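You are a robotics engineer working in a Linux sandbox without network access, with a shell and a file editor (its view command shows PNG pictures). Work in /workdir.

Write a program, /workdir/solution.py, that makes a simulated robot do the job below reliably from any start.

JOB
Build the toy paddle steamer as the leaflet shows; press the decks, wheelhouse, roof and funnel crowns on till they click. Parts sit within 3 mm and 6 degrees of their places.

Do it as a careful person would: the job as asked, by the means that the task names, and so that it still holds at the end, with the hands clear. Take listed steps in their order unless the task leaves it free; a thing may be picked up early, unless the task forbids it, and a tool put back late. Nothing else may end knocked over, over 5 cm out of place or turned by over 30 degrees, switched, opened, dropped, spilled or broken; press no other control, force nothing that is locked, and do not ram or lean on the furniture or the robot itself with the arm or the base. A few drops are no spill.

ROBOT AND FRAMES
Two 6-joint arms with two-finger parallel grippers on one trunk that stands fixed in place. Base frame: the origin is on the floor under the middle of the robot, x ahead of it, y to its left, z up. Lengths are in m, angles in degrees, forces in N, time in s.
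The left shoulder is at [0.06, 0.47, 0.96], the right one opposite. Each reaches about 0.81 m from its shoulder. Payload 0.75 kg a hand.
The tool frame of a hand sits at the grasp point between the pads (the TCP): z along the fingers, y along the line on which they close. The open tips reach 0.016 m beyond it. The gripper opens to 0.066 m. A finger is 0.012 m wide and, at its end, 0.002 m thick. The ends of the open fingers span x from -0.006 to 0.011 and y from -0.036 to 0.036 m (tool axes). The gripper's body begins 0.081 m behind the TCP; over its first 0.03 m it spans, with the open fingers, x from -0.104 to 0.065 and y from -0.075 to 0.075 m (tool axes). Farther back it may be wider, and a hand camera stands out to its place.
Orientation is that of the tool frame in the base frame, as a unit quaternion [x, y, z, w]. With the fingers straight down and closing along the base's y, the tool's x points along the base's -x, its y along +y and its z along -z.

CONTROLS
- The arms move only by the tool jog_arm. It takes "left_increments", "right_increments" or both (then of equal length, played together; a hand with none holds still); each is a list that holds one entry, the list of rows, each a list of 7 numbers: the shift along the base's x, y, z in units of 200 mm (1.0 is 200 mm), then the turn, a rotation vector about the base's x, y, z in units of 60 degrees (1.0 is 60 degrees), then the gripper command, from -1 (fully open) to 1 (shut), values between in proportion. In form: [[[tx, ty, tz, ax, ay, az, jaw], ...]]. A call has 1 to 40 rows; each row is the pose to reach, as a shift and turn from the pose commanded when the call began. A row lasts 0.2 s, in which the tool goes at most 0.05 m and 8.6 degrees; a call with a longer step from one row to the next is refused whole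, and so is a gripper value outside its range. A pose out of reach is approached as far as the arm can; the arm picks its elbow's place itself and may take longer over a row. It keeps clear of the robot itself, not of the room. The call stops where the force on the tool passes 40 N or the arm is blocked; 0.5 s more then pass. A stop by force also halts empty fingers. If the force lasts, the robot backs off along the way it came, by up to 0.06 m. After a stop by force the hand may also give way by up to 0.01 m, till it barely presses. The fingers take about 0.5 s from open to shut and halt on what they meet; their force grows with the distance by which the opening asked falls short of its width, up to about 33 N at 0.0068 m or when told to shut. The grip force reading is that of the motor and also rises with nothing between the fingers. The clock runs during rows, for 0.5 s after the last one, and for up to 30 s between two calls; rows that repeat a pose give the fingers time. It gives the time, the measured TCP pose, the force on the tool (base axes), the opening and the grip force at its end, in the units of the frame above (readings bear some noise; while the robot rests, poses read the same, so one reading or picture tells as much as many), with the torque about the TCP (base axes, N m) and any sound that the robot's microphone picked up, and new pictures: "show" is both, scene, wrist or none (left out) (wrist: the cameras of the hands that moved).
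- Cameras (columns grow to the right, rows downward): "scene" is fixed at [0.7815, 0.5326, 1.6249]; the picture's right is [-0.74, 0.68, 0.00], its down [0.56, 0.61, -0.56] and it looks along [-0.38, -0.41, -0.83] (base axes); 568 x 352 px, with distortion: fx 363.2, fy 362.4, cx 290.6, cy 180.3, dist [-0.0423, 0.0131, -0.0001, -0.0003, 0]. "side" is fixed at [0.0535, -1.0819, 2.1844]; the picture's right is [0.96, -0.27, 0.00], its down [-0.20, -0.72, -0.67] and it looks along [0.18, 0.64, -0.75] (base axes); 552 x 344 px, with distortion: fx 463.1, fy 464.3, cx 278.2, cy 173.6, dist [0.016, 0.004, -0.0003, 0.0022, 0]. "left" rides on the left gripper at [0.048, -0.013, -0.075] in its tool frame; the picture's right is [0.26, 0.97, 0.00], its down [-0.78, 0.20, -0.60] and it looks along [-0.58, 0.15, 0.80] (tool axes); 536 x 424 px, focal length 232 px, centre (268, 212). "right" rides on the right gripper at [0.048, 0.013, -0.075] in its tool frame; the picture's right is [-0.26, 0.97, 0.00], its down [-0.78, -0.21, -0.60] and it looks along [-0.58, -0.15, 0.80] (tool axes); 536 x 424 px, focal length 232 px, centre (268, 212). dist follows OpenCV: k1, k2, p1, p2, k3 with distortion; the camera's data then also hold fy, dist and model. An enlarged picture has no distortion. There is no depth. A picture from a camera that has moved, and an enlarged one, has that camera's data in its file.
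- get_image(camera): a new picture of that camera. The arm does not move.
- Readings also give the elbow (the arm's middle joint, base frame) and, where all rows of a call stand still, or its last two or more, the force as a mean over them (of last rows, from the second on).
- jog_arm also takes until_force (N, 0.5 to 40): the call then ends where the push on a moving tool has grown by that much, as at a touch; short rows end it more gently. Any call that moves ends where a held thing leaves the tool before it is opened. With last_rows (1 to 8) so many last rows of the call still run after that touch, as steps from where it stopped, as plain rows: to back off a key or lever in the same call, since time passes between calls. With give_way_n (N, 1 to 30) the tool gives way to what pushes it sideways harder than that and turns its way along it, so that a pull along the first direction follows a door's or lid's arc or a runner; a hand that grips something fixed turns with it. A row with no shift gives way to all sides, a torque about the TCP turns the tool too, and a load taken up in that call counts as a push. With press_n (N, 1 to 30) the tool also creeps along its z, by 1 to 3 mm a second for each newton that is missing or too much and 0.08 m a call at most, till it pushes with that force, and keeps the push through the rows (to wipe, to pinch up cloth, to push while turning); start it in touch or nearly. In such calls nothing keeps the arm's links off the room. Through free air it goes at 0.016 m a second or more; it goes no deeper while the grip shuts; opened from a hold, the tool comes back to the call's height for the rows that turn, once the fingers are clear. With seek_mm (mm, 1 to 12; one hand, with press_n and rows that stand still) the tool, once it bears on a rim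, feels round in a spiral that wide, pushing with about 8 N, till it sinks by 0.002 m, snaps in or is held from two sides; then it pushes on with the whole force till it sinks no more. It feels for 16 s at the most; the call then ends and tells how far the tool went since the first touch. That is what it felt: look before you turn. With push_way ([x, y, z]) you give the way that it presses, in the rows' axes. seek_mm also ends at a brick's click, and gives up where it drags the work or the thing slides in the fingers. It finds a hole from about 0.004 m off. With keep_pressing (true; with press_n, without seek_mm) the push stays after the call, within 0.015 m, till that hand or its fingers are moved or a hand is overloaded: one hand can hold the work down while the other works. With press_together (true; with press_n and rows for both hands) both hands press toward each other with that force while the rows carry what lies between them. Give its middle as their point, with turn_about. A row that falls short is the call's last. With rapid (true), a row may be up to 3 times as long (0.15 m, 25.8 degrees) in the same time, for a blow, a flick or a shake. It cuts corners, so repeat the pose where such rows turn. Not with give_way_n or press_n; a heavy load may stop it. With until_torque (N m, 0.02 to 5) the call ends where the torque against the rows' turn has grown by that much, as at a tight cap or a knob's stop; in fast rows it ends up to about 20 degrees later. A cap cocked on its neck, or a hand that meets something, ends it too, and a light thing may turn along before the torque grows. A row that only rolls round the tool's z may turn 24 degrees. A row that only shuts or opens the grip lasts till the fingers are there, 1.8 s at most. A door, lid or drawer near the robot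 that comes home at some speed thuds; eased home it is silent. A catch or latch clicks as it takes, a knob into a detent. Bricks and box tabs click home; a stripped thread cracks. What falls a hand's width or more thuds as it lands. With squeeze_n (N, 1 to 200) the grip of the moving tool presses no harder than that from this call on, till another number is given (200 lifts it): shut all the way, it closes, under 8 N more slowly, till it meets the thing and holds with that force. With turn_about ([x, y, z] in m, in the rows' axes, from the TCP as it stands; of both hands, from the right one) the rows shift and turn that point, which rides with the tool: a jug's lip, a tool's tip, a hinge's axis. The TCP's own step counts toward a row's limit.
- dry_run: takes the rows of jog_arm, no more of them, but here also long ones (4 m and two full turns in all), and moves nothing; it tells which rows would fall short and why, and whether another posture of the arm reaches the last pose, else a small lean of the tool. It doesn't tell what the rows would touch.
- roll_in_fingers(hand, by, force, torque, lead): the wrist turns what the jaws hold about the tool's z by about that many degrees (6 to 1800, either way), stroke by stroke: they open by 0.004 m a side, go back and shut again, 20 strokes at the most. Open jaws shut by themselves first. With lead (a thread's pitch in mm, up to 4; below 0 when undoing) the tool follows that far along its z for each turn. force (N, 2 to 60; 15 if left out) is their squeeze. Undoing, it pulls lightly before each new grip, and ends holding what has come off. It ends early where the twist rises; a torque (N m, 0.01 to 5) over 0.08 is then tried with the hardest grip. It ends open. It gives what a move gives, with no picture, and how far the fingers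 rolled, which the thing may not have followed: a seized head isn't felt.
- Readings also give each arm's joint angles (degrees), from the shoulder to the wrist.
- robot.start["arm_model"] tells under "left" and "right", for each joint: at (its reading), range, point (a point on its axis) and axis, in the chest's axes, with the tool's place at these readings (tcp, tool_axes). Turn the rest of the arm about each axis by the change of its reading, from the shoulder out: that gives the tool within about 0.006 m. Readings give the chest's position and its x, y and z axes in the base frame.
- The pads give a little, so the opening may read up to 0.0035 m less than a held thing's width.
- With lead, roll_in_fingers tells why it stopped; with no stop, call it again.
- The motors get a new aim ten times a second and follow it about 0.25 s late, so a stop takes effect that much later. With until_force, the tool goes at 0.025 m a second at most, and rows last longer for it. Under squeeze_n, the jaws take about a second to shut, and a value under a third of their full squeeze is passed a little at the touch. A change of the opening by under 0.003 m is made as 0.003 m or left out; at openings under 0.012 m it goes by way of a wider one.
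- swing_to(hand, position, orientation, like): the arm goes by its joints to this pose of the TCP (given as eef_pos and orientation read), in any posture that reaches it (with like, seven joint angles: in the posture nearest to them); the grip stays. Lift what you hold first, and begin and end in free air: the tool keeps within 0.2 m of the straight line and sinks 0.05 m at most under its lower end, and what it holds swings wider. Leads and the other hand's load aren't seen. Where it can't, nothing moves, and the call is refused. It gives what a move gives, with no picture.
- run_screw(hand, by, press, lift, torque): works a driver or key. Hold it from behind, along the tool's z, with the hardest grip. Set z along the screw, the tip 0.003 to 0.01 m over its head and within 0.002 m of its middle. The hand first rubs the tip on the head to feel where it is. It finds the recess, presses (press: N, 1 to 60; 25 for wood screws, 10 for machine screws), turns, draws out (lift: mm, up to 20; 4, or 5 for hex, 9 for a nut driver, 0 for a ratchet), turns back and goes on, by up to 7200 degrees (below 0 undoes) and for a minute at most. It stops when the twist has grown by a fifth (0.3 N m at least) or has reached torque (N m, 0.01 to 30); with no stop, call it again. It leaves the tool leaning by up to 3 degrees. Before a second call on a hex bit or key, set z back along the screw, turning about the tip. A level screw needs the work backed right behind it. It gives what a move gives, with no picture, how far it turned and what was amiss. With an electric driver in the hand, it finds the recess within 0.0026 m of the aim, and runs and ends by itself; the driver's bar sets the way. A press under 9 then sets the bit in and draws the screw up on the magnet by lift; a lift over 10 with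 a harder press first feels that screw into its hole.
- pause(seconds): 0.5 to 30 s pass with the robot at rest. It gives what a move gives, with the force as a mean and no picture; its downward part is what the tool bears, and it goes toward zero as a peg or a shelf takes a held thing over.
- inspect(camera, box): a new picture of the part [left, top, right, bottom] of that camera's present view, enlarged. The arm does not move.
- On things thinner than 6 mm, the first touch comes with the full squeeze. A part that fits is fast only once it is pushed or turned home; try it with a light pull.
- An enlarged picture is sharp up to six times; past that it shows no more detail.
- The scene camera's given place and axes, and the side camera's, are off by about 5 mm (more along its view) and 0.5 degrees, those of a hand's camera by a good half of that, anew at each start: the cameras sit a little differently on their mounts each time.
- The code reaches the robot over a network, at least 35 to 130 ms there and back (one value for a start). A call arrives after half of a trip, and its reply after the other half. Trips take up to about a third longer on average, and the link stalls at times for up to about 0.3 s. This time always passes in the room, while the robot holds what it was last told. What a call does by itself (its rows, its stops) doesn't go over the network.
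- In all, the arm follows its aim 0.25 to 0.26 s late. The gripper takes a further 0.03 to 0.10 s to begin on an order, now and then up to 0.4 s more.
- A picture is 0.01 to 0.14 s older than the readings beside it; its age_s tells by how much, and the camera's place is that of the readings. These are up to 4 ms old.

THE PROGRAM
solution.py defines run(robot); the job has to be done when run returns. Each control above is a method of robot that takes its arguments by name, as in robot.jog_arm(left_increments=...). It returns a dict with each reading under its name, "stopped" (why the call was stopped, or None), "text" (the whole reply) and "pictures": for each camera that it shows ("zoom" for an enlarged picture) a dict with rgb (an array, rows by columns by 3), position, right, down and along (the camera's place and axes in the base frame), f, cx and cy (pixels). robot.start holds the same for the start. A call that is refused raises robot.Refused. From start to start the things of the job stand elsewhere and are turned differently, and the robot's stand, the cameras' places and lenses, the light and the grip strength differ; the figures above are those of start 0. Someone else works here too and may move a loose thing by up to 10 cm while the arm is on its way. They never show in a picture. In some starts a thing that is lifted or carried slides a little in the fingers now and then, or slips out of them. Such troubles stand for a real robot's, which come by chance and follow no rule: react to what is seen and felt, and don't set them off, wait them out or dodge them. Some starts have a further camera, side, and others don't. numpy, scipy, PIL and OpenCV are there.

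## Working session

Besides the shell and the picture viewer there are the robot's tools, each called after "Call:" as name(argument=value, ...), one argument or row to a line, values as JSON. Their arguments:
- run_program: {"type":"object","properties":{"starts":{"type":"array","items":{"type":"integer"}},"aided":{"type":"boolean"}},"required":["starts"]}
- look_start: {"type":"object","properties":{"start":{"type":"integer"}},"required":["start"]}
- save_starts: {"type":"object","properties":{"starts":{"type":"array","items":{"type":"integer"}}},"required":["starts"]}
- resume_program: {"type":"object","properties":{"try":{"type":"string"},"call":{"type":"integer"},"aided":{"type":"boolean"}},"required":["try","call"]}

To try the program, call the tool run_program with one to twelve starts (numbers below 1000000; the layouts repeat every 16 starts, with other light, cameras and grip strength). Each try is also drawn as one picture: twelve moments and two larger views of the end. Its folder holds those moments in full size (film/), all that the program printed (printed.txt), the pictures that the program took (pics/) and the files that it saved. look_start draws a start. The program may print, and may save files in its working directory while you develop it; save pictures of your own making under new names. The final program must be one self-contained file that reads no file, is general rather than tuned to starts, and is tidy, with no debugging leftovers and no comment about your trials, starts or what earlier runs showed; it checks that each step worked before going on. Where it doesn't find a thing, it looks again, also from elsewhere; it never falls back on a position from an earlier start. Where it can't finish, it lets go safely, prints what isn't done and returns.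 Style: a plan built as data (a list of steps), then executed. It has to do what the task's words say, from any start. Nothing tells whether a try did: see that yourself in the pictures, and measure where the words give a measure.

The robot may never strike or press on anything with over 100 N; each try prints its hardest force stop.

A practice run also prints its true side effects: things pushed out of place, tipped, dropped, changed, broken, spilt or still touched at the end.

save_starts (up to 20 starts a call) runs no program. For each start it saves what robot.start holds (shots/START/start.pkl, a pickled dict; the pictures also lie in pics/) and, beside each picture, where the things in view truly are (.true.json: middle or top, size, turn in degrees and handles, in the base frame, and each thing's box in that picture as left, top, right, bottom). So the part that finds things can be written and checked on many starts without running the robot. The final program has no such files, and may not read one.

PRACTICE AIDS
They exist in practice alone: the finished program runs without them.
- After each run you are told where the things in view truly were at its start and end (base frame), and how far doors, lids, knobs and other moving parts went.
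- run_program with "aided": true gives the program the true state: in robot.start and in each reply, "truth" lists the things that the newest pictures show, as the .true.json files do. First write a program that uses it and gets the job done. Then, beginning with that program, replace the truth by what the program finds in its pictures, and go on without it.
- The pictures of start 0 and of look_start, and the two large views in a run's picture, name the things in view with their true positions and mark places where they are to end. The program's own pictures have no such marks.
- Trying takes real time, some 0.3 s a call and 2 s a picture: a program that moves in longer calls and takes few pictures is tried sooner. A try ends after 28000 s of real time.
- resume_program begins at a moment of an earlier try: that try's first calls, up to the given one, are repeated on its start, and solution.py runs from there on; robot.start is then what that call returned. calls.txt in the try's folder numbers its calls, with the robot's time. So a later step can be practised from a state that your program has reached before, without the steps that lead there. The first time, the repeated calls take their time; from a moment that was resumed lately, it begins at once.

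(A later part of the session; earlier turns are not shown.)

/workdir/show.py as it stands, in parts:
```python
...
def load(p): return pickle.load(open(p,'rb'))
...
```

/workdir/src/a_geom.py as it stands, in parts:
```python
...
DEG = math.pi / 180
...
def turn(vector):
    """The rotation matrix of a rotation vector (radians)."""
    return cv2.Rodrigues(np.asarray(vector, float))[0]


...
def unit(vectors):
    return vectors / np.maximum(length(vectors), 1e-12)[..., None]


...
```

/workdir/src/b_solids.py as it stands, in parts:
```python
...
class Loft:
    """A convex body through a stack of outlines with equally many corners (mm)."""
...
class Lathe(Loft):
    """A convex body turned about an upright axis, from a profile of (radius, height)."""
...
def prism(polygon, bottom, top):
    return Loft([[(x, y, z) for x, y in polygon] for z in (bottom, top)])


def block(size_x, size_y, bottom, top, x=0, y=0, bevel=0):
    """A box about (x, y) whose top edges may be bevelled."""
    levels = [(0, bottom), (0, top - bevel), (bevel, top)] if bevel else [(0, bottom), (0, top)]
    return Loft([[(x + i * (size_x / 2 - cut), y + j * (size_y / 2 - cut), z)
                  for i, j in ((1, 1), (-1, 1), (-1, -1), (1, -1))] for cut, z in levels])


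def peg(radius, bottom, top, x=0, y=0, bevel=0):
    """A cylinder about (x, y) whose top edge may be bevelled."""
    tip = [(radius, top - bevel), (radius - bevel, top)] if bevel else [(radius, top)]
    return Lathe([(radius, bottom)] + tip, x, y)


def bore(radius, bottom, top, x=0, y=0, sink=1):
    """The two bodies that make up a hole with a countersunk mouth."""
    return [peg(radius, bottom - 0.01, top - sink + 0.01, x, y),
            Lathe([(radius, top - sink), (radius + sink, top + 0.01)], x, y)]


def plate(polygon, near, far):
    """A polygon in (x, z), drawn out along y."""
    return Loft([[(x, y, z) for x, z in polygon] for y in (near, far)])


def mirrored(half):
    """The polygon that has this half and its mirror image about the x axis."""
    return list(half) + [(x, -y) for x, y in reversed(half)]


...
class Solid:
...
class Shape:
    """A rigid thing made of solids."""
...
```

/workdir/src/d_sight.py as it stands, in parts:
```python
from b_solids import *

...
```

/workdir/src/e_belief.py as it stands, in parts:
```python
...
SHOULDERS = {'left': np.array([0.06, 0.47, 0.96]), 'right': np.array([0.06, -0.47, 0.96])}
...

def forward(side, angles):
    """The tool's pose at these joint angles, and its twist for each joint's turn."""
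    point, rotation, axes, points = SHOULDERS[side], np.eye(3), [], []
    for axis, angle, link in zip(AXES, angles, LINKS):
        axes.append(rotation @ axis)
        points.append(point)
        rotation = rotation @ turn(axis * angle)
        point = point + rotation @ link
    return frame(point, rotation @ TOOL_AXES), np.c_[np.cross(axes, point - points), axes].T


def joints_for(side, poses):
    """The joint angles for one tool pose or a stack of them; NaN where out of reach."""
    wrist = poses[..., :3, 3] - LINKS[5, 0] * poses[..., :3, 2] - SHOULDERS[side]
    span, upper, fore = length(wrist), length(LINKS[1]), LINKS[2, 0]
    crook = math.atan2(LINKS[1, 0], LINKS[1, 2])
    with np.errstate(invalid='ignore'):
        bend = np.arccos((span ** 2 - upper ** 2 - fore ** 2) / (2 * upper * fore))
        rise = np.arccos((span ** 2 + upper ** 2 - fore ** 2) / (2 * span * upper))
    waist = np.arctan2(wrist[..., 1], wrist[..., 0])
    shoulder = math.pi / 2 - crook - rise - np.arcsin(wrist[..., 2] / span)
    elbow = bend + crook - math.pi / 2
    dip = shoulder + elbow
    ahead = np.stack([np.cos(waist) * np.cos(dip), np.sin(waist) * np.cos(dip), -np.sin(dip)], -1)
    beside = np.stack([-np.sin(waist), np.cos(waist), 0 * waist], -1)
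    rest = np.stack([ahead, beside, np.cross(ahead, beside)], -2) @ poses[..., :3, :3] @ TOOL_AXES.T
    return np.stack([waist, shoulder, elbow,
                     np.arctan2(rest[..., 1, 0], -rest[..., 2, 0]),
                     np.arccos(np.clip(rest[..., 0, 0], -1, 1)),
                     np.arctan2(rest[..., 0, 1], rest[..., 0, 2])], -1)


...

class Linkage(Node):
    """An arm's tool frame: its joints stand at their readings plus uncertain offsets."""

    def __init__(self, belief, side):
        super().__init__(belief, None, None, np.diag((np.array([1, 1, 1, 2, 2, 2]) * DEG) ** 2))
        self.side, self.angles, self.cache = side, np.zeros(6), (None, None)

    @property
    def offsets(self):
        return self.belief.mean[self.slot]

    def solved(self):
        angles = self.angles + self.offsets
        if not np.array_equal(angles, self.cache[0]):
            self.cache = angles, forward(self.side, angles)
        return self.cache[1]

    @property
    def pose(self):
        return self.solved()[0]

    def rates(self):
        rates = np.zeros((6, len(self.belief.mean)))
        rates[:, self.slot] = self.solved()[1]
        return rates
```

```bash
cd /workdir && cat dev.py t6.py t7.py show.py mont.py solution.py; ls runs
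```

```text
import numpy as np, cv2, time, pickle
from scipy.spatial.transform import Rotation as Rot
def Rz(a): return Rot.from_euler('z',a,degrees=True).as_matrix()
def Ry(a): return Rot.from_euler('y',a,degrees=True).as_matrix()
def Rx(a): return Rot.from_euler('x',a,degrees=True).as_matrix()
DOWN=np.diag([-1.,1,-1])
def ori(yaw,tilt=0): return Rz(yaw)@Ry(-tilt)@DOWN
class Bot:
    def __init__(s,robot):
        s.r=robot; s.last=robot.start; s.log=[]
        s.cmd={h:(np.array(s.last[h+'_eef_pos']),Rot.from_quat(s.last[h+'_orientation']).as_matrix()) for h in('left','right')}
        s.jaw={'left':-1,'right':-1}
    def pose(s,h): return np.array(s.last[h+'_eef_pos']),Rot.from_quat(s.last[h+'_orientation']).as_matrix()
    def go(s,h,p,R=None,jaw=None,step=0.04,hold=0,**kw):
        p0,R0=s.cmd[h]; p=np.array(p,float); R=R0 if R is None else R
        if jaw is not None: s.jaw[h]=jaw
        rv=np.degrees(Rot.from_matrix(R@R0.T).as_rotvec()); d=p-p0
        n=int(max(1,np.ceil(np.linalg.norm(d)/step),np.ceil(np.linalg.norm(rv)/8)))
        rows=[[*map(float,d*min(1,i/n)/0.2),*map(float,rv*min(1,i/n)/60),s.jaw[h]] for i in range(1,n+1+hold)]
        s.last=s.r.jog_arm(**{h+'_increments':[rows]},**kw); s.cmd[h]=(p,R)
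        if s.last['stopped']: print('STOP',s.last['stopped'])
        return s.last
    def pic(s,h,box=None,tag=None):
        r=s.r.get_image(camera=h) if box is None else s.r.inspect(camera=h,box=[int(b) for b in box])
        p=dict(list(r['pictures'].values())[0]); p['hand']=h; p['tag']=tag; p['box']=box; p['truth']=r.get('truth')
        p['read']={k:v for k,v in s.last.items() if k not in('pictures','text')}; p['cmd']=dict(s.cmd)
        s.log.append(p); return p
    def save(s,n='log.pkl'): pickle.dump((s.r.start,s.log),open(n,'wb'))
def proj(p,X):
    d=np.asarray(X,float)-p['position']; z=d@p['along']
    return np.stack([p['cx']+p['f']*(d@p['right'])/z,p['cy']+p['f']*(d@p['down'])/z],-1)
def hit(p,uv,z):
    d=p['along']+p['right']*(uv[0]-p['cx'])/p['f']+p['down']*(uv[1]-p['cy'])/p['f']
    return p['position']+d*(z-p['position'][2])/d[2]
def box_at(uv,zoom):
    w,h=536/zoom,424/zoom
    x=np.clip(uv[0]-w/2,0,536-w); y=np.clip(uv[1]-h/2,0,424-h)
    return [round(x),round(y),round(x+w),round(y+h)]
SH={'left':np.array([0.06,0.47,0.96]),'right':np.array([0.06,-0.47,0.96])}
def fk(h,q):
    m=-1 if h=='left' else 1
    q1,q2,_,q4,q5,q6,q7=q
    R=Rz(m*q1)@Ry(q2); p=SH[h]+R@[0.05955,0,0.3]
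    R=R@Ry(q4-90); p=p+R@[0.3,0,0]
    R=R@Rx(m*q5)@Ry(q6)@Rx(m*q7); p=p+R@[0.1998,0,0]
    return p,R@np.array([[0,0,1.],[0,1,0],[-1,0,0]])
def reach(h,p,R): return np.linalg.norm(np.array(p)-0.2*R[:,2]-SH[h])
L1=np.hypot(0.05955,0.3); A1=np.degrees(np.arctan2(0.05955,0.3))
def ik(h,p,R):
    m=-1 if h=='left' else 1
    w=np.array(p)-0.1998*R[:,2]-SH[h]; d=np.linalg.norm(w)
    if d>L1+0.3-1e-4: return None
    a=np.degrees(np.arctan2(w[1],w[0])); el=np.degrees(np.arcsin(w[2]/d))
    bend=np.degrees(np.arccos((d*d-L1*L1-0.09)/(0.6*L1))); up=np.degrees(np.arccos((d*d+L1*L1-0.09)/(2*d*L1)))
    q2=90-A1-el-up; q4=bend+A1
    W=(Rz(a)@Ry(q2+q4-90)).T@R@np.array([[0,0,1.],[0,1,0],[-1,0,0]]).T
    e=Rot.from_matrix(W).as_euler('XYX',degrees=True)
    return np.array([m*a,q2,0,q4,m*e[0],e[1],m*e[2]])
np.set_printoptions(suppress=True,linewidth=200)
class Bot2(Bot):
    def __init__(s,robot):
        Bot.__init__(s,robot)
        for h in s.cmd: s.cmd[h]=(s.cmd[h][0]+[0,0,0.008],DOWN)
    def play(s,h,qs,**kw):
        p0,R0=s.cmd[h]; rows=[]
        for q in qs:
            p,R=fk(h,q); rows.append([*map(float,(p-p0)/0.2),*map(float,np.degrees(Rot.from_matrix(R@R0.T).as_rotvec())/60),s.jaw[h]])
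        s.last=s.r.jog_arm(**{h+'_increments':[rows]},**kw); s.cmd[h]=(p,R)
        odd=[(k,v) for k,v in s.last.items() if 'reach' in k or (k=='stopped' and v)]
        if odd: print(odd)
        return s.last
    def goq(s,h,p,R,hold=0,lift=0,**kw):
        q0=ik(h,*s.cmd[h]); q1=ik(h,p,R)
        for n in range(1,38):
            qs=[q0+(q1-q0)*i/n-np.array([0,lift*np.sin(np.pi*i/n),0,0,0,0,0]) for i in range(n+1)]; ps=[fk(h,q) for q in qs]
            if all(np.linalg.norm(a[0]-b[0])<0.04 and Rot.from_matrix(a[1]@b[1].T).magnitude()<0.14 for a,b in zip(ps,ps[1:])): break
        return s.play(h,qs[1:]+[q1]*hold,**kw)
def camR(p): return Rot.from_matrix(np.array([p['right'],p['down'],p['along']]).T).as_matrix()
def jac(h,q):
    p,R=fk(h,q); J=[]
    for j in (0,1,3,4,5,6):
        p1,R1=fk(h,np.array(q)+np.eye(7)[j]*1e-3); J.append(np.r_[p1-p,Rot.from_matrix(R1@R.T).as_rotvec()]/np.radians(1e-3))
    return np.array(J).T
from t4 import *
if not os.path.exists('cal3.pkl'): pickle.dump({s:solve(s,[0]*6,[7,4,4,.4,.4,0]) for s in range(16)},open('cal3.pkl','wb'))
R=load('cal3.pkl'); G=[]
for s in range(16):
    st,log=load(f'runs/01{6+s//8}_start{s}/log.pkl')
    for a,h in((0,'left'),(24,'right')):
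        ps=[log[a+i] for i in(0,3,7,11)]
        if s==4 and a: ps+=load('runs/015_start4/log.pkl')[1][:10]
        G.append(dict(h=h,x0=R[s][1][a+6:a+12].copy(),x=R[s][1][a+6:a+12].copy(),sd=R[s][2][a+6:a+12],pics=[(Picture(p,WOOD),p['read'][h+'_opening']) for p in ps]))
for it,width in enumerate((8,6,4,3,3,2,2,2,2)):
    FG={m:finger(m) for m in(1,-1)}; names=list(USED['finger']); PS={(n,m):finger(m,{n:.003}) for n in names for m in(1,-1)}; N=192+len(names); H=np.zeros((N,N)); g=np.zeros(N); st=[]
    for k,e in enumerate(G):
        cam=nudged(mount(e['h']),e['x']); sl=slice(6*k,6*k+6); H[sl,sl]+=np.diag(1/e['sd']**2); g[sl]+=(e['x0']-e['x'])/e['sd']**2
        for pic,o_ in e['pics']:
            for m in(1,-1):
                T=inverse(cam)@at(y=500*o_*m); Tf=T; oth=[(FG[-m],inverse(cam)@at(y=-500*o_*m))]
                if it<2: Tf=fit_shape(pic,FG[m],T,spread(1,1,1,.1,.1,.1),oth).pose
                o=Outline(pic,FG[m],Tf,oth); noise=np.hypot(0.3,0.05*MM*pic.focal/carry(T,o.local)[:,2]); score,place=o.evidence(pic,int(5+2*width))
                merit=score/(1+(place/(width*noise[:,None]))**2/2)**2; ch=merit.argmax(1); r=np.arange(len(ch)); merit=merit[r,ch]; off,rates=o.offsets(pic,T); res=place[r,ch]-off
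                Jc=-rates@in_axes(cam[:3,:3].T)@lever(Y*o_*m/2-cam[:3,3]); s0=FG[m].segments(X)[o.which]; Jd=[]
                for n in names:
                    ds=PS[n,m].segments(X)[o.which]-s0; Jd.append(np.sum(rates[:,:3]*((ds[:,0]*(1-o.along[:,None])+ds[:,1]*o.along[:,None])/.003@T[:3,:3].T),1))
                J=np.c_[Jc,np.array(Jd).T]; idx=np.r_[6*k:6*k+6,192:N]; w=merit/noise**2/5; H[np.ix_(idx,idx)]+=J.T@(J*w[:,None]); g[idx]+=J.T@(w*res); st.append((merit.sum(),(merit*res**2).sum(),len(res)))
    H[range(192,N),range(192,N)]+=.3; dx=np.linalg.solve(H,g)
    for k,e in enumerate(G): e['x']+=dx[6*k:6*k+6]
    for n,v in zip(names,dx[192:]): VAL[n]+=v
    st=np.sum(st,0); print(st[0]/st[2],(st[1]/st[0])**.5,{n[7:]:round(float(VAL[n]),2) for n in names})
print(np.sqrt(np.diag(np.linalg.inv(H)))[192:]); E=np.array([(e['x']-e['x0'])/U for e in G]); print(E[::2].mean(0),E[1::2].mean(0),E.std(0)); A=np.array([e['x']/U for e in G]); print(A[::2].mean(0),A[1::2].mean(0),A.std(0))
json.dump(VAL,open('dims.json','w'))
e=G[9]; cam=nudged(mount(e['h']),e['x']); ims=[]
for pic,o_ in [e['pics'][i] for i in(4,5,8,10,12,13)]:
    pl=[(FG[m],inverse(cam)@at(y=500*o_*m)) for m in(1,-1)]; im=draw(pic,[(Outline(pic,*pl[j],[pl[1-j]]),pl[j][1]) for j in(0,1)])
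    px=np.stack(np.meshgrid(np.arange(536),np.arange(424)),-1).reshape(-1,2); ow=(cast(pl,pic.rays(px))[1]>=0).reshape(424,536).astype(np.uint8); im[cv2.morphologyEx(ow,cv2.MORPH_GRADIENT,np.ones((2,2)))>0]=(0,0,255); ims.append(im)
mont(ims,3,'v/a.png')
from t2 import *
import dev,glob
def regs(h,q):
    T,ax,pt=cal.chain(h,q); e,w=pt[2],pt[3]
    return [np.array([ax[j]@np.cross(v,-Z)*(j<=last) for j in range(6)]) for last,v in((1,e-pt[0]),(2,w-e),(5,T[:3,2]*.1),(5,T[:3,0]*.1))]
rows=[]
for k,f in enumerate(['runs/008_start7']+[f'runs/01{6+s//8}_start{s}' for s in range(16)]):
    st,log=load(f+'/log.pkl'); prev={}
    for p in log:
        if p['box'] is not None: continue
        h=p['hand']; q=joints_for(h,camera_pose(p)@inverse(mount(h))); qc=joints_for(h,frame(*p['cmd'][h]))
        if h in prev: rows.append((2*k+(h=='right'),q,qc,np.array(regs(h,q)),qc-prev[h],np.linalg.inv(forward(h,qc)[1])))
        prev[h]=qc
A=[];b=[];J=[]
for g,q,qc,R,d,Ji in rows:
    for j in range(6):
        if abs(d[j])<2*DEG: continue
        a=np.zeros(30+34*3); a[5*j:5*j+4]=R[:,j]; a[5*j+4]=-np.sign(d[j]); a[30+3*g:33+3*g]=Ji[j,:3]; A.append(a); b.append(q[j]-qc[j]); J.append((j,g,np.sign(d[j])))
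A=np.array(A);b=np.array(b);J=np.array(J); w=np.ones(len(b))
for it in range(5):
    x=np.linalg.lstsq(A*w[:,None],b*w,rcond=1e-7)[0]; r=b-A@x; w=1/np.sqrt(1+(r/.003)**2)
for j in range(6): print(j,x[5*j:5*j+5]/DEG,'res',1.48*np.median(abs(r[J[:,0]==j]))/DEG,np.array([-np.mean((r*J[:,2])[(J[:,0]==j)&(J[:,1]//2==k)]) for k in range(17)])/DEG)
print(x[30:].reshape(-1,3).T*1e3)
import pickle,sys,cv2,numpy as np
from mont import mont
def load(p): return pickle.load(open(p,'rb'))
if __name__=='__main__':
    st,log=load(sys.argv[1])
    idx=eval(sys.argv[2]); cols=int(sys.argv[3]); sc=float(sys.argv[4])
    mont([log[i]['rgb'][:,:,::-1].copy() for i in idx],cols,'v/a.png',sc,[f"{i} {log[i]['tag']}" for i in idx])
import sys,cv2,numpy as np
def mont(ims,cols,out,scale=1,labels=None):
    ims=[cv2.imread(i) if isinstance(i,str) else i for i in ims]
    if scale!=1: ims=[cv2.resize(i,None,fx=scale,fy=scale,interpolation=cv2.INTER_AREA if scale<1 else cv2.INTER_CUBIC) for i in ims]
    h=max(i.shape[0] for i in ims);w=max(i.shape[1] for i in ims)
    rows=(len(ims)+cols-1)//cols
    M=np.zeros((rows*h,cols*w,3),np.uint8)
    for k,i in enumerate(ims):
        if i.ndim==2: i=cv2.cvtColor(i,cv2.COLOR_GRAY2BGR)
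        M[k//cols*h:k//cols*h+i.shape[0],k%cols*w:k%cols*w+i.shape[1]]=i
        if labels: cv2.putText(M,str(labels[k]),(k%cols*w+3,k//cols*h+14),0,0.5,(0,255,255),1,cv2.LINE_AA)
    cv2.imwrite(out,M)
if __name__=='__main__':
    mont(sys.argv[4:],int(sys.argv[2]),sys.argv[1],float(sys.argv[3]),[a.split('/')[-1][:-4] for a in sys.argv[4:]])
import sys; sys.path.insert(0,'/workdir')
from dev import *
def run(robot):
    b=Bot2(robot)
    b.goq('right',[0.3,-0.4,1.0],ori(0))
    for h,m in (('left',1),('right',-1)):
        for x,y,z,yaw,t in ((0.33,0.08,0.98,-20,0),(0.47,0.08,0.94,-20,18),(0.48,0.22,0.94,15,18),(0.47,0.36,0.94,-10,15),(0.33,0.24,0.98,30,0),(0.31,0.38,1.0,-10,0)):
            b.goq(h,[x,m*y,z],ori(m*yaw,t),hold=1)
            b.pic(h,tag='s'); b.pic(h,[20,0,288,212],tag='s'); b.pic(h,[248,0,516,212],tag='s'); b.pic(h,[134,70,402,282],tag='s')
    b.save()
002_start7
003_start7
004_start7
006_start7
007_start7
008_start7
009_start7
010_start7
011_start7
012_start7
013_start7
014_start7
015_start4
016_start0
016_start1
016_start2
016_start3
016_start4
016_start5
016_start6
016_start7
017_start10
017_start11
017_start12
017_start13
017_start14
017_start15
017_start8
017_start9
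```

View /workdir/start0/pics/000_scene.png

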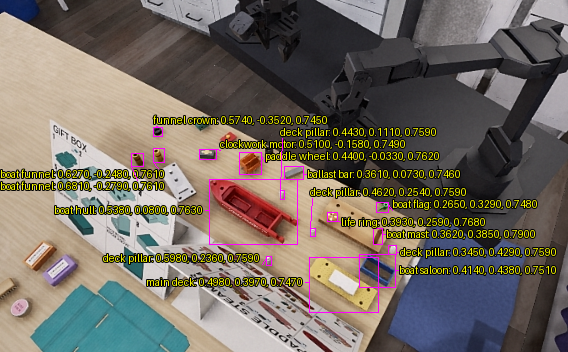

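```bash
cd /workdir && python show.py runs/016_start0/log.pkl "range(0,48,4)" 3 1 && cat lst.py
```

```text
import json,glob,sys,collections
for s in ([int(a) for a in sys.argv[1:]] or range(16)):
    seen={}
    for f in glob.glob(f'shots/{s}/pics/*.true.json'):
        j=json.load(open(f))
        for t in j['things']:
            seen[(t['name'],tuple(t['centre']))]=t
        ex=[k for k in j if k not in('time_s','things')]
        if ex: print(ex)
    print('---',s,len(seen))
    for k,t in sorted(seen.items()):
        print('  ',t['name'],t['centre'],t['size'],t['yaw'],t['tilt'],t['foot_top_z'],{a:b for a,b in t.items() if a not in('name','centre','size','yaw','tilt','foot_top_z','box')} or '')
```

View /workdir/v/a.png

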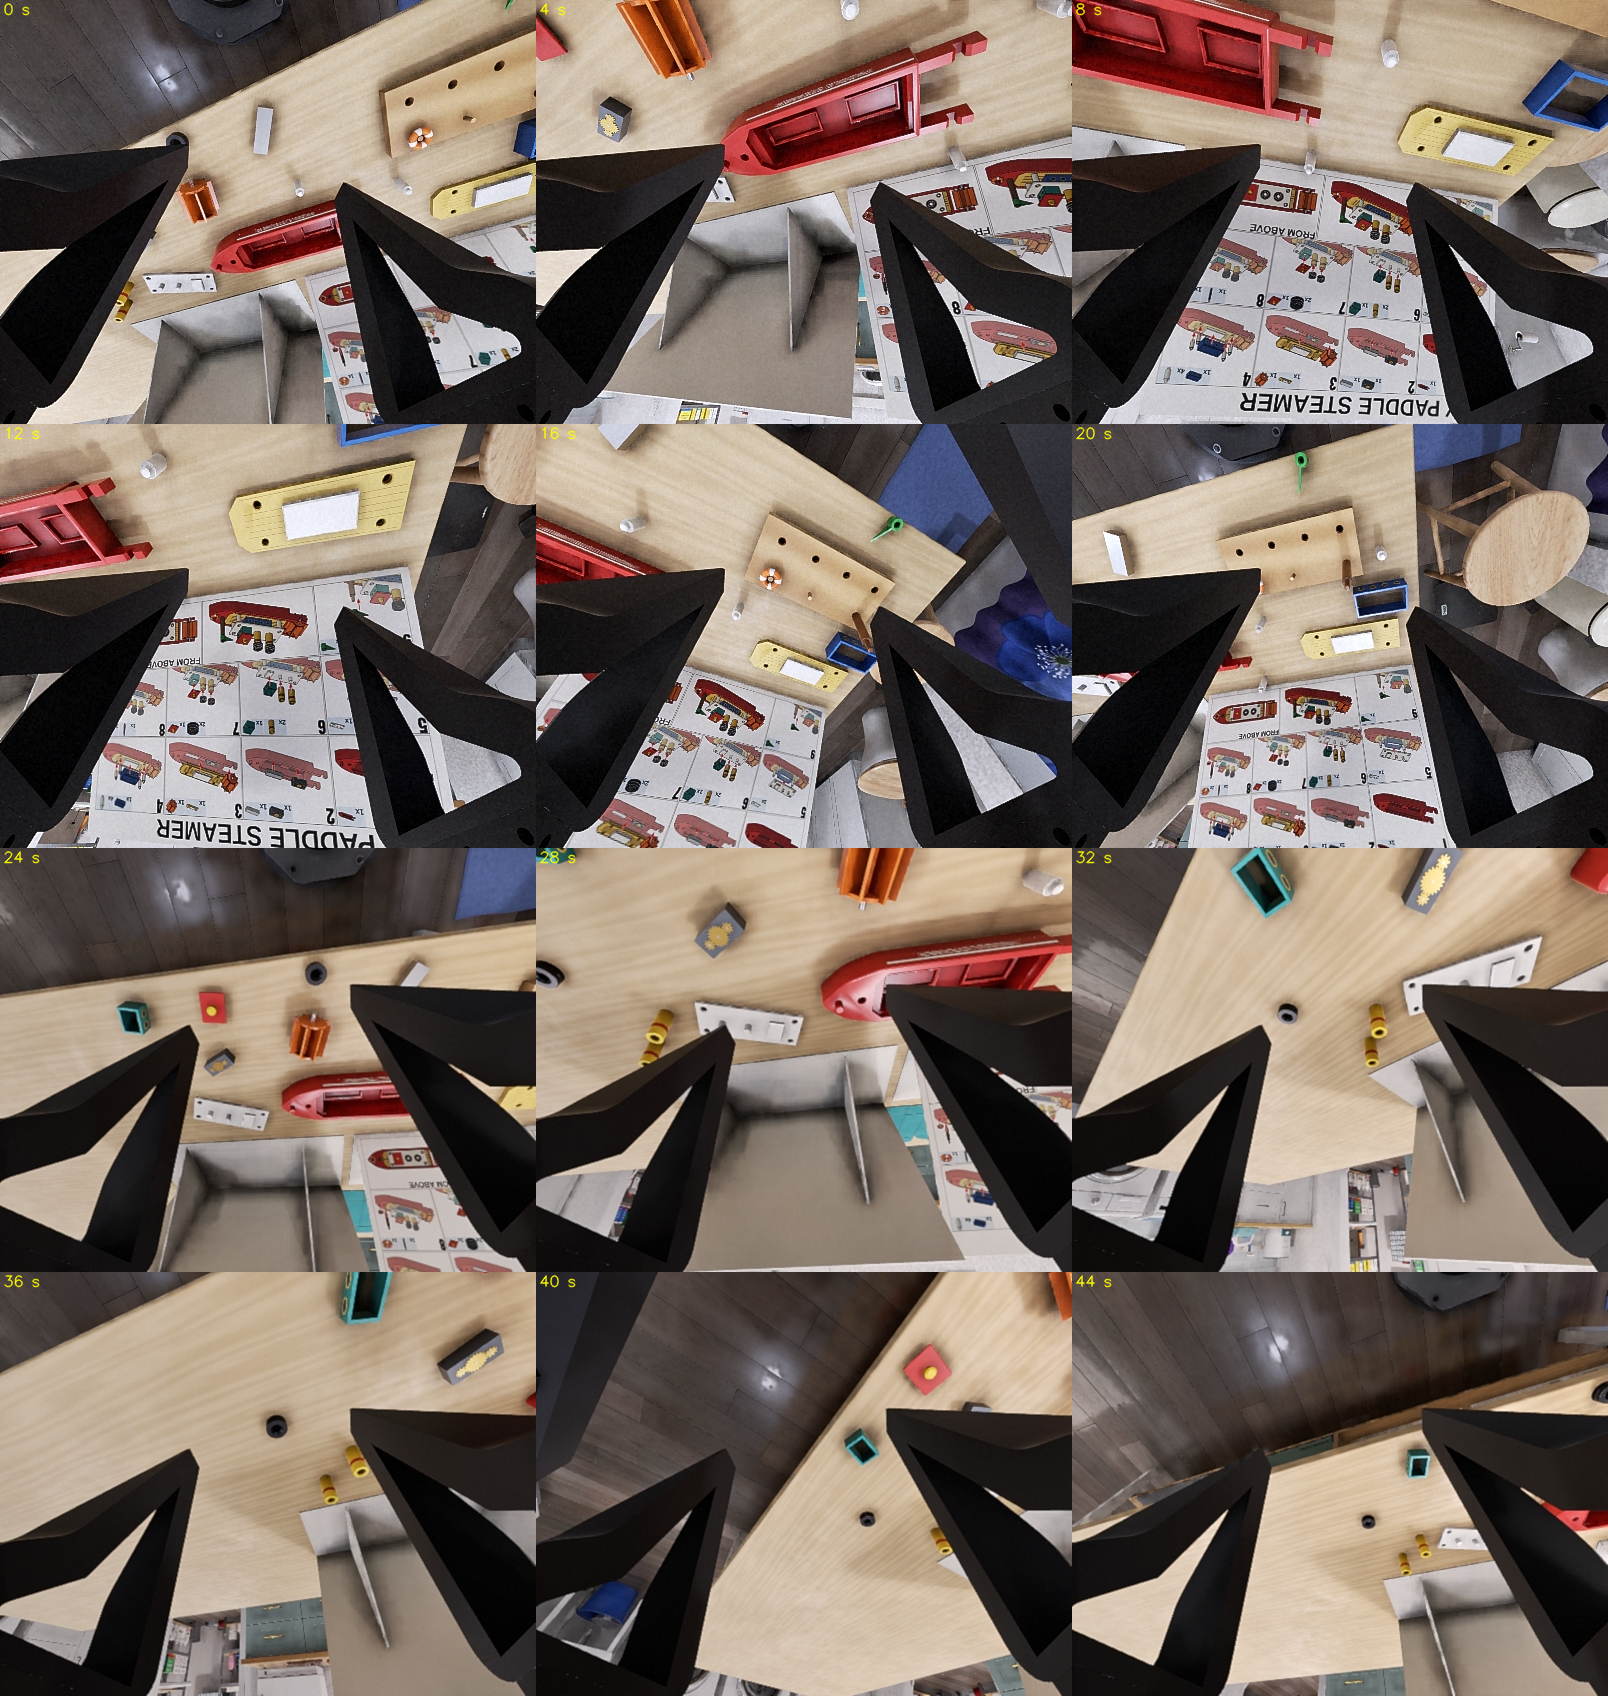

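```bash
cd /workdir && mkdir -p old && cp -r src old/src_ctx2 && cat > src/c_parts.py <<'EOF'
from b_solids import *


# ---------------------------------------------------------------- the kit (millimetres)

def pocket(size_x, size_y, x):
    mouth = Loft([[(x + i * (size_x / 2 + cut), j * (size_y / 2 + cut), z)
                   for i, j in ((1, 1), (-1, 1), (-1, -1), (1, -1))] for cut, z in ((0, 9.7), (1.5, 11.21))])
    return Solid('red', block(size_x + 6, size_y + 6, 4, 11.2, x), [block(size_x, size_y, 4, 9.71, x), mouth])


def outrigger(near, far):
    cuts = ([(-127.5, 33), (-120.5, 33), (-117.5, 36.01), (-130.5, 36.01)],
            [(-127.5, 24.5), (-120.5, 24.5), (-120.5, 33.01), (-127.5, 33.01)])
    return Solid('red', block(46, far - near, 16, 36, -117, (near + far) / 2),
                 [plate(cut, near - 0.01, far + 0.01) for cut in cuts])


def hull_shape():
    rim = np.array(mirrored([(-94, 34.6), (-92.8, 35.8), (70, 35.9), (78, 35.1), (88, 32.5), (98, 29.7),
                             (108, 26), (116, 21.3), (124, 15), (135, 5.4), (137, 1.6)]))
    inward = unit(np.roll(rim, -1, 0) - rim)[:, ::-1] * (1, -1)
    before = np.roll(inward, 1, 0)
    inward = (inward + before) / (1 + np.sum(inward * before, 1))[:, None]
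    body = Loft([[(x, y, z) for x, y in rim + cut * inward] for cut, z in ((1, 0), (0, 1), (0, 35.15), (0.85, 36))])
    recess = prism(mirrored([(-89.1, 29.4), (68.3, 29.4), (80.7, 17.2)]), 28, 36.01)
    return Shape(Solid('red', body, [recess, block(154.8, 52, 4, 28.01, -8.3), peg(4.6, 22, 36.01, 94)]),
                 Solid('red', peg(4.5, 36, 48, 120, bevel=1)), pocket(44.8, 22.8, -52.7), pocket(56.8, 18.8, 30.2),
                 outrigger(26.6, 34.6), outrigger(-34.6, -26.6))


def pillar_holes(x, top):
    return [body for i in (-59, 59) for y in (-19, 19) for body in
            bore(3.7, 1, top, x + i, y, 1.2) + [Lathe([(4.9, -0.01), (3.7, 1)], x + i, y)]]


def ring_shape():
    around = np.radians([-90, -50, -15, 15, 50, 90])
    return Shape(Solid('striped', Lathe(list(zip(9.3 + 3.8 * np.cos(around), 4 + 4 * np.sin(around)))),
                       [Lathe([(9.3, -0.01), (6.3, 1.3)]), peg(5.5, 1.29, 6.71), Lathe([(6.3, 6.7), (9.3, 8.01)])]))


def wheel_shape():
    blade = np.array(mirrored([(25, 1.3), (-25, 1.3)]))
    return Shape(Solid('steel', peg(2.9, -35, 35)),
                 Solid('orange', peg(18.7, -24.7, -21.6)), Solid('orange', peg(18.7, 21.6, 24.7)),
                 *[Solid('orange', prism(blade @ turn(Z * k * 45 * DEG)[:2, :2], -24, 24)) for k in range(4)])


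def rack_shape():
    holes = [peg(4.4, 10, 18.01, 45 * k, -44.2) for k in range(4)] + [peg(4.7, 4, 18.01)]
    return Shape(Solid('beech', block(184, 84, 0, 18, 68, -22), holes),
                 Solid('beech', peg(2.5, 18, 31.6, 75)), Solid('beech', peg(3, 18, 29.6, 130)))


def finger_shape(sign):
    """A finger in the tool's frame, with the gripper shut."""
    def outlines(*levels):
        return Loft([[(x0, sign * y0, z), (x1, sign * y0, z), (x1, sign * y1, z), (x0, sign * y1, z)]
                     for z, x0, x1, y0, y1 in levels])
    return Shape(Solid('black', outlines((17.2, -1.9, 8.2, 0.06, 1.66), (-40, -21.9, 19.3, 5.5, 27.2))),
                 Solid('black', outlines((-39.9, -22, 23, 5.5, 27), (-48, -26, 28, 6.3, 28),
                                         (-57, -27, 29, 7, 28), (-82, -21, 22, 7.5, 28)), exact=False))


SHAPES = dict(
    hull=hull_shape(), rack=rack_shape(), ring=ring_shape(), wheel=wheel_shape(),
    motor=Shape(Solid('grey', block(44, 22, 0, 20))),
    ballast=Shape(Solid('steel', block(56, 18, 13.9, 14)), Solid('table', block(56, 18, 0, 13.9))),
    main=Shape(Solid('yellow', prism(mirrored([(-84, 29), (72, 29), (84, 17)]), 0, 8), pillar_holes(-5, 8)),
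               Solid('white', block(69.4, 33.4, 8, 17.4, -5, bevel=1.5))),
    saloon=Shape(Solid('blue', block(76, 40, 0, 26), [block(70, 34, -0.01, 26.01)])),
    pillar=Shape(Solid('white', peg(6.1, 7.3, 32.7)), Solid('white', peg(3.5, 32.7, 40, bevel=1.1)),
                 Solid('white', Lathe([(2.4, 0), (3.5, 1.1), (3.5, 7.3)]))),
    upper=Shape(Solid('white', block(138, 56, 0, 7, bevel=0.7), pillar_holes(0, 7)),
                Solid('white', block(21.4, 31.4, 7, 13, 35, bevel=1.5)),
                Solid('white', peg(5, 7, 20, -37, bevel=1)), Solid('white', peg(5, 7, 20, -3, bevel=1))),
    funnel=Shape(Solid('yellow', peg(9.45, 0, 26.5), [peg(5.15, -0.01, 26.51)]),
                 Solid('red', peg(9.65, 26.5, 32), [peg(9.45, 26.49, 32.01)]),
                 Solid('yellow', peg(9.45, 26.5, 44), bore(5.15, 26.5, 44, sink=0.9))),
    house=Shape(Solid('teal', block(28, 38, 0, 24), [block(22, 32, -0.01, 24.01)])),
    crown=Shape(Solid('black', peg(13, 0, 12.7), bore(5.4, 7, 12.7, sink=2.4) + [peg(9.8, -0.01, 7)])),
    roof=Shape(Solid('red', block(34, 44, 6.1, 9.7, bevel=0.5)), Solid('red', block(21.4, 31.4, 0, 6.1)),
               Solid('yellow', peg(6.1, 9.7, 20, bevel=2))),
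    mast=Shape(Solid('brown', peg(5.8, 14, 76)), Solid('brown', peg(2.95, 76, 94, bevel=0.9)),
               Solid('brown', peg(4.2, 0, 14))),
    flag=Shape(Solid('green', peg(6.4, 0, 18), bore(3.2, 0, 18)),
               Solid('green', plate([(-5.9, 1.3), (-31.8, 9), (-5.9, 16.7)], -1.2, 1.2))),
)
EOF
sed -i 's/^from b_solids import \*/from c_parts import */' src/d_sight.py
python - <<'EOF'
import re
s=open('/workdir/src/e_belief.py').read()
s=s.replace('''def forward(side, angles):
    """The tool's pose at these joint angles, and its twist for each joint's turn."""
    point, rotation, axes, points = SHOULDERS[side], np.eye(3), [], []''','''def forward(angles):
    """The tool's pose from the shoulder at these joint angles, and its twist for each joint's turn."""
    point, rotation, axes, points = np.zeros(3), np.eye(3), [], []''')
s=s.replace("def joints_for(side, poses):","def joints_for(poses):").replace(" * poses[..., :3, 2] - SHOULDERS[side]"," * poses[..., :3, 2]")
i=s.index("class Linkage(Node):")
s=s[:i]+'''class Linkage(Node):
    """An arm's tool frame: its joints stand at their readings plus uncertain offsets."""

    def __init__(self, belief, shoulder):
        super().__init__(belief, shoulder, None, np.diag((np.array([0.7, 0.5, 0.6, 2, 1.7, 2.5]) * DEG) ** 2))
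        self.angles, self.cache = np.zeros(6), (None, None)

    @property
    def offsets(self):
        return self.belief.mean[self.slot]

    def solved(self):
        angles = self.angles + self.offsets
        if not np.array_equal(angles, self.cache[0]):
            self.cache = angles, forward(angles)
        return self.cache[1]

    @property
    def local(self):
        return self.solved()[0]

    def rates(self):
        rates = super().rates()
        rates[:, self.slot] = rates[:, self.slot] @ self.solved()[1]
        return rates
'''
open('/workdir/src/e_belief.py','w').write(s)
EOF
python - <<'EOF'
import pickle
st=pickle.load(open('/workdir/shots/0/start.pkl','rb'))
for k,v in st.items():
    if k=='pictures': print({c:{a:(b if a!='rgb' else b.shape) for a,b in p.items()} for c,p in v.items() if c=='left'})
    elif k=='text': pass
    elif k=='arm_model': print([(j['range']) for j in v['left']['joints']] if 'joints' in v['left'] else v['left'])
    else: print(k,v)
EOF
head -c 1500 runs/014_start7/calls.txt
```

```text
stopped None
t 0.0
left_eef_pos [0.3945, 0.2609, 1.0587]
left_orientation [0.001, 1.0, 0.005, -0.009]
left_contact_force [-0.6, 0.7, 1.2]
left_moment [-0.02, 0.01, -0.04]
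left_opening 0.0659
left_grasp_force 0.0
left_joint angles [32.0, 7.6, 0.0, 80.7, 0.1, 93.0, 31.8]
left_elbow [0.1439, 0.4179, 1.249]
right_eef_pos [0.2796, -0.0705, 1.0539]
right_orientation [-0.003, 1.0, -0.009, -0.004]
right_contact_force [0.2, 0.1, 0.2]
right_moment [0.01, -0.02, -0.01]
right_opening 0.0659
right_grasp_force 0.0
right_joint angles [61.2, 20.7, 0.0, 62.8, 0.0, 97.6, 60.9]
right_elbow [0.138, -0.328, 1.22]
chest position [-0.0, 0.0, 0.9601]
chest axes [[1.0, -0.0001, 0.0], [0.0001, 1.0, 0.0], [0.0, 0.0, 1.0]]
{'left': {'position': array([0.3488, 0.2479, 1.1334]), 'right': array([-0.2521,  0.9675,  0.015 ]), 'down': array([0.7868, 0.196 , 0.5852]), 'along': array([ 0.5632,  0.1594, -0.8108]), 'f': 231.5, 'cx': 268.0, 'cy': 212.0, 'age_s': 0.042, 'rgb': (424, 536, 3)}}
{'at': [31.99, 7.63, 0.0, 80.65, 0.07, 93.0, 31.81], 'range': [[-175.0, 175.0], [-104.0, 70.0], [0.0, 0.0], [2.0, 178.0], [-175.0, 175.0], [-105.0, 126.0], [-175.0, 175.0]], 'point': [[0.06, 0.47, -0.0481], [0.06, 0.47, 0.0], [0.06, 0.47, 0.0], [0.1439, 0.4176, 0.2894], [0.3134, 0.3117, 0.2954], [0.3982, 0.2587, 0.2984], [0.3961, 0.2599, 0.1937]], 'axis': [[0.0, 0.0, -1.0], [0.5298, 0.8481, 0.0], [0.0, 0.0, 0.0], [0.5298, 0.8481, 0.0], [-0.8477, 0.5296, -0.03], [0.5298, 0.8481, -0.0012], [0.0196, -0.0108, 0.9997]], 'slides': [False, False, False, False, False, False, False], 'tcp': [0.3943, 0.2609, 0.0987], 'tool_axes': [[-0.9998, 0.0023, 0.0188], [0.0025, 0.9999, 0.0108], [-0.0188, 0.0108, -0.9998]]}
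1 1.4 s jog_arm
2 4.3 s jog_arm
3 5.7 s jog_arm
4 7.1 s jog_arm
5 8.4 s jog_arm
6 9.8 s jog_arm
7 11.2 s jog_arm
8 12.5 s jog_arm
9 13.9 s jog_arm
10 15.3 s jog_arm
11 16.6 s jog_arm
12 18.0 s jog_arm
13 19.4 s jog_arm
14 20.8 s jog_arm
15 22.1 s jog_arm
16 23.5 s jog_arm
17 24.9 s jog_arm
18 26.2 s jog_arm
19 27.8 s jog_arm
20 29.4 s jog_arm
21 30.9 s jog_arm
22 32.5 s jog_arm
23 34.0 s jog_arm
24 35.6 s jog_arm
25 37.2 s jog_arm
26 38.8 s jog_arm
27 40.3 s jog_arm
28 41.9 s jog_arm
29 43.5 s jog_arm
30 45.0 s jog_arm
31 46.6 s jog_arm
32 48.2 s jog_arm
33 49.7 s jog_arm
34 51.3 s jog_arm
35 52.9 s jog_arm
36 54.4 s jog_arm
37 56.0 s jog_arm
38 57.6 s jog_arm
39 59.1 s jog_arm
40 60.9 s jog_arm
41 62.5 s jog_arm
42 64.0 s jog_arm
43 65.6 s jog_arm
44 67.2 s jog_arm
45 68.7 s jog_arm
46 70.3 s jog_arm
47 71.9 s jog_arm
48 73.4 s jog_arm
49 75.0 s jog_arm
50 76.6 s jog_arm
51 78.1 s jog_arm
52 79.7 s jog_arm
53 81.3 s jog_arm
54 82.8 s jog_arm
55 84.4 s jog_arm
56 86.0 s jog_arm
57 87.5 s jog_arm
58 89.1 s jog_arm
59 90.7 s jog_arm
60 92.2 s jog_arm
61 93.8 s jog_arm
62 95.4 s jog_arm
63 97.0 s jog_arm
64 98.5 s jog_arm
65 100.1 s jog_arm
66 101.7 s jog_arm
67 103.2 s jog_arm
68 104.8 s jog_arm
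69 106.3 s jog_arm
70 107.9 s jog_arm
71 109.5 s jog_arm
72 111.0 s jog_arm
73 112.6 s jog_arm
74 114.2 s jog_arm
75 115.8 s jog_arm
76 117.3 s jog_arm
77 118.9 s jog_arm
78 120.5 s jog_arm
79 122.0 s jog_arm
80 123.6 s jog_arm
81 125.2 s jog_arm
82 126.7 s jog_arm
83 127.5 s swing_to
8
```

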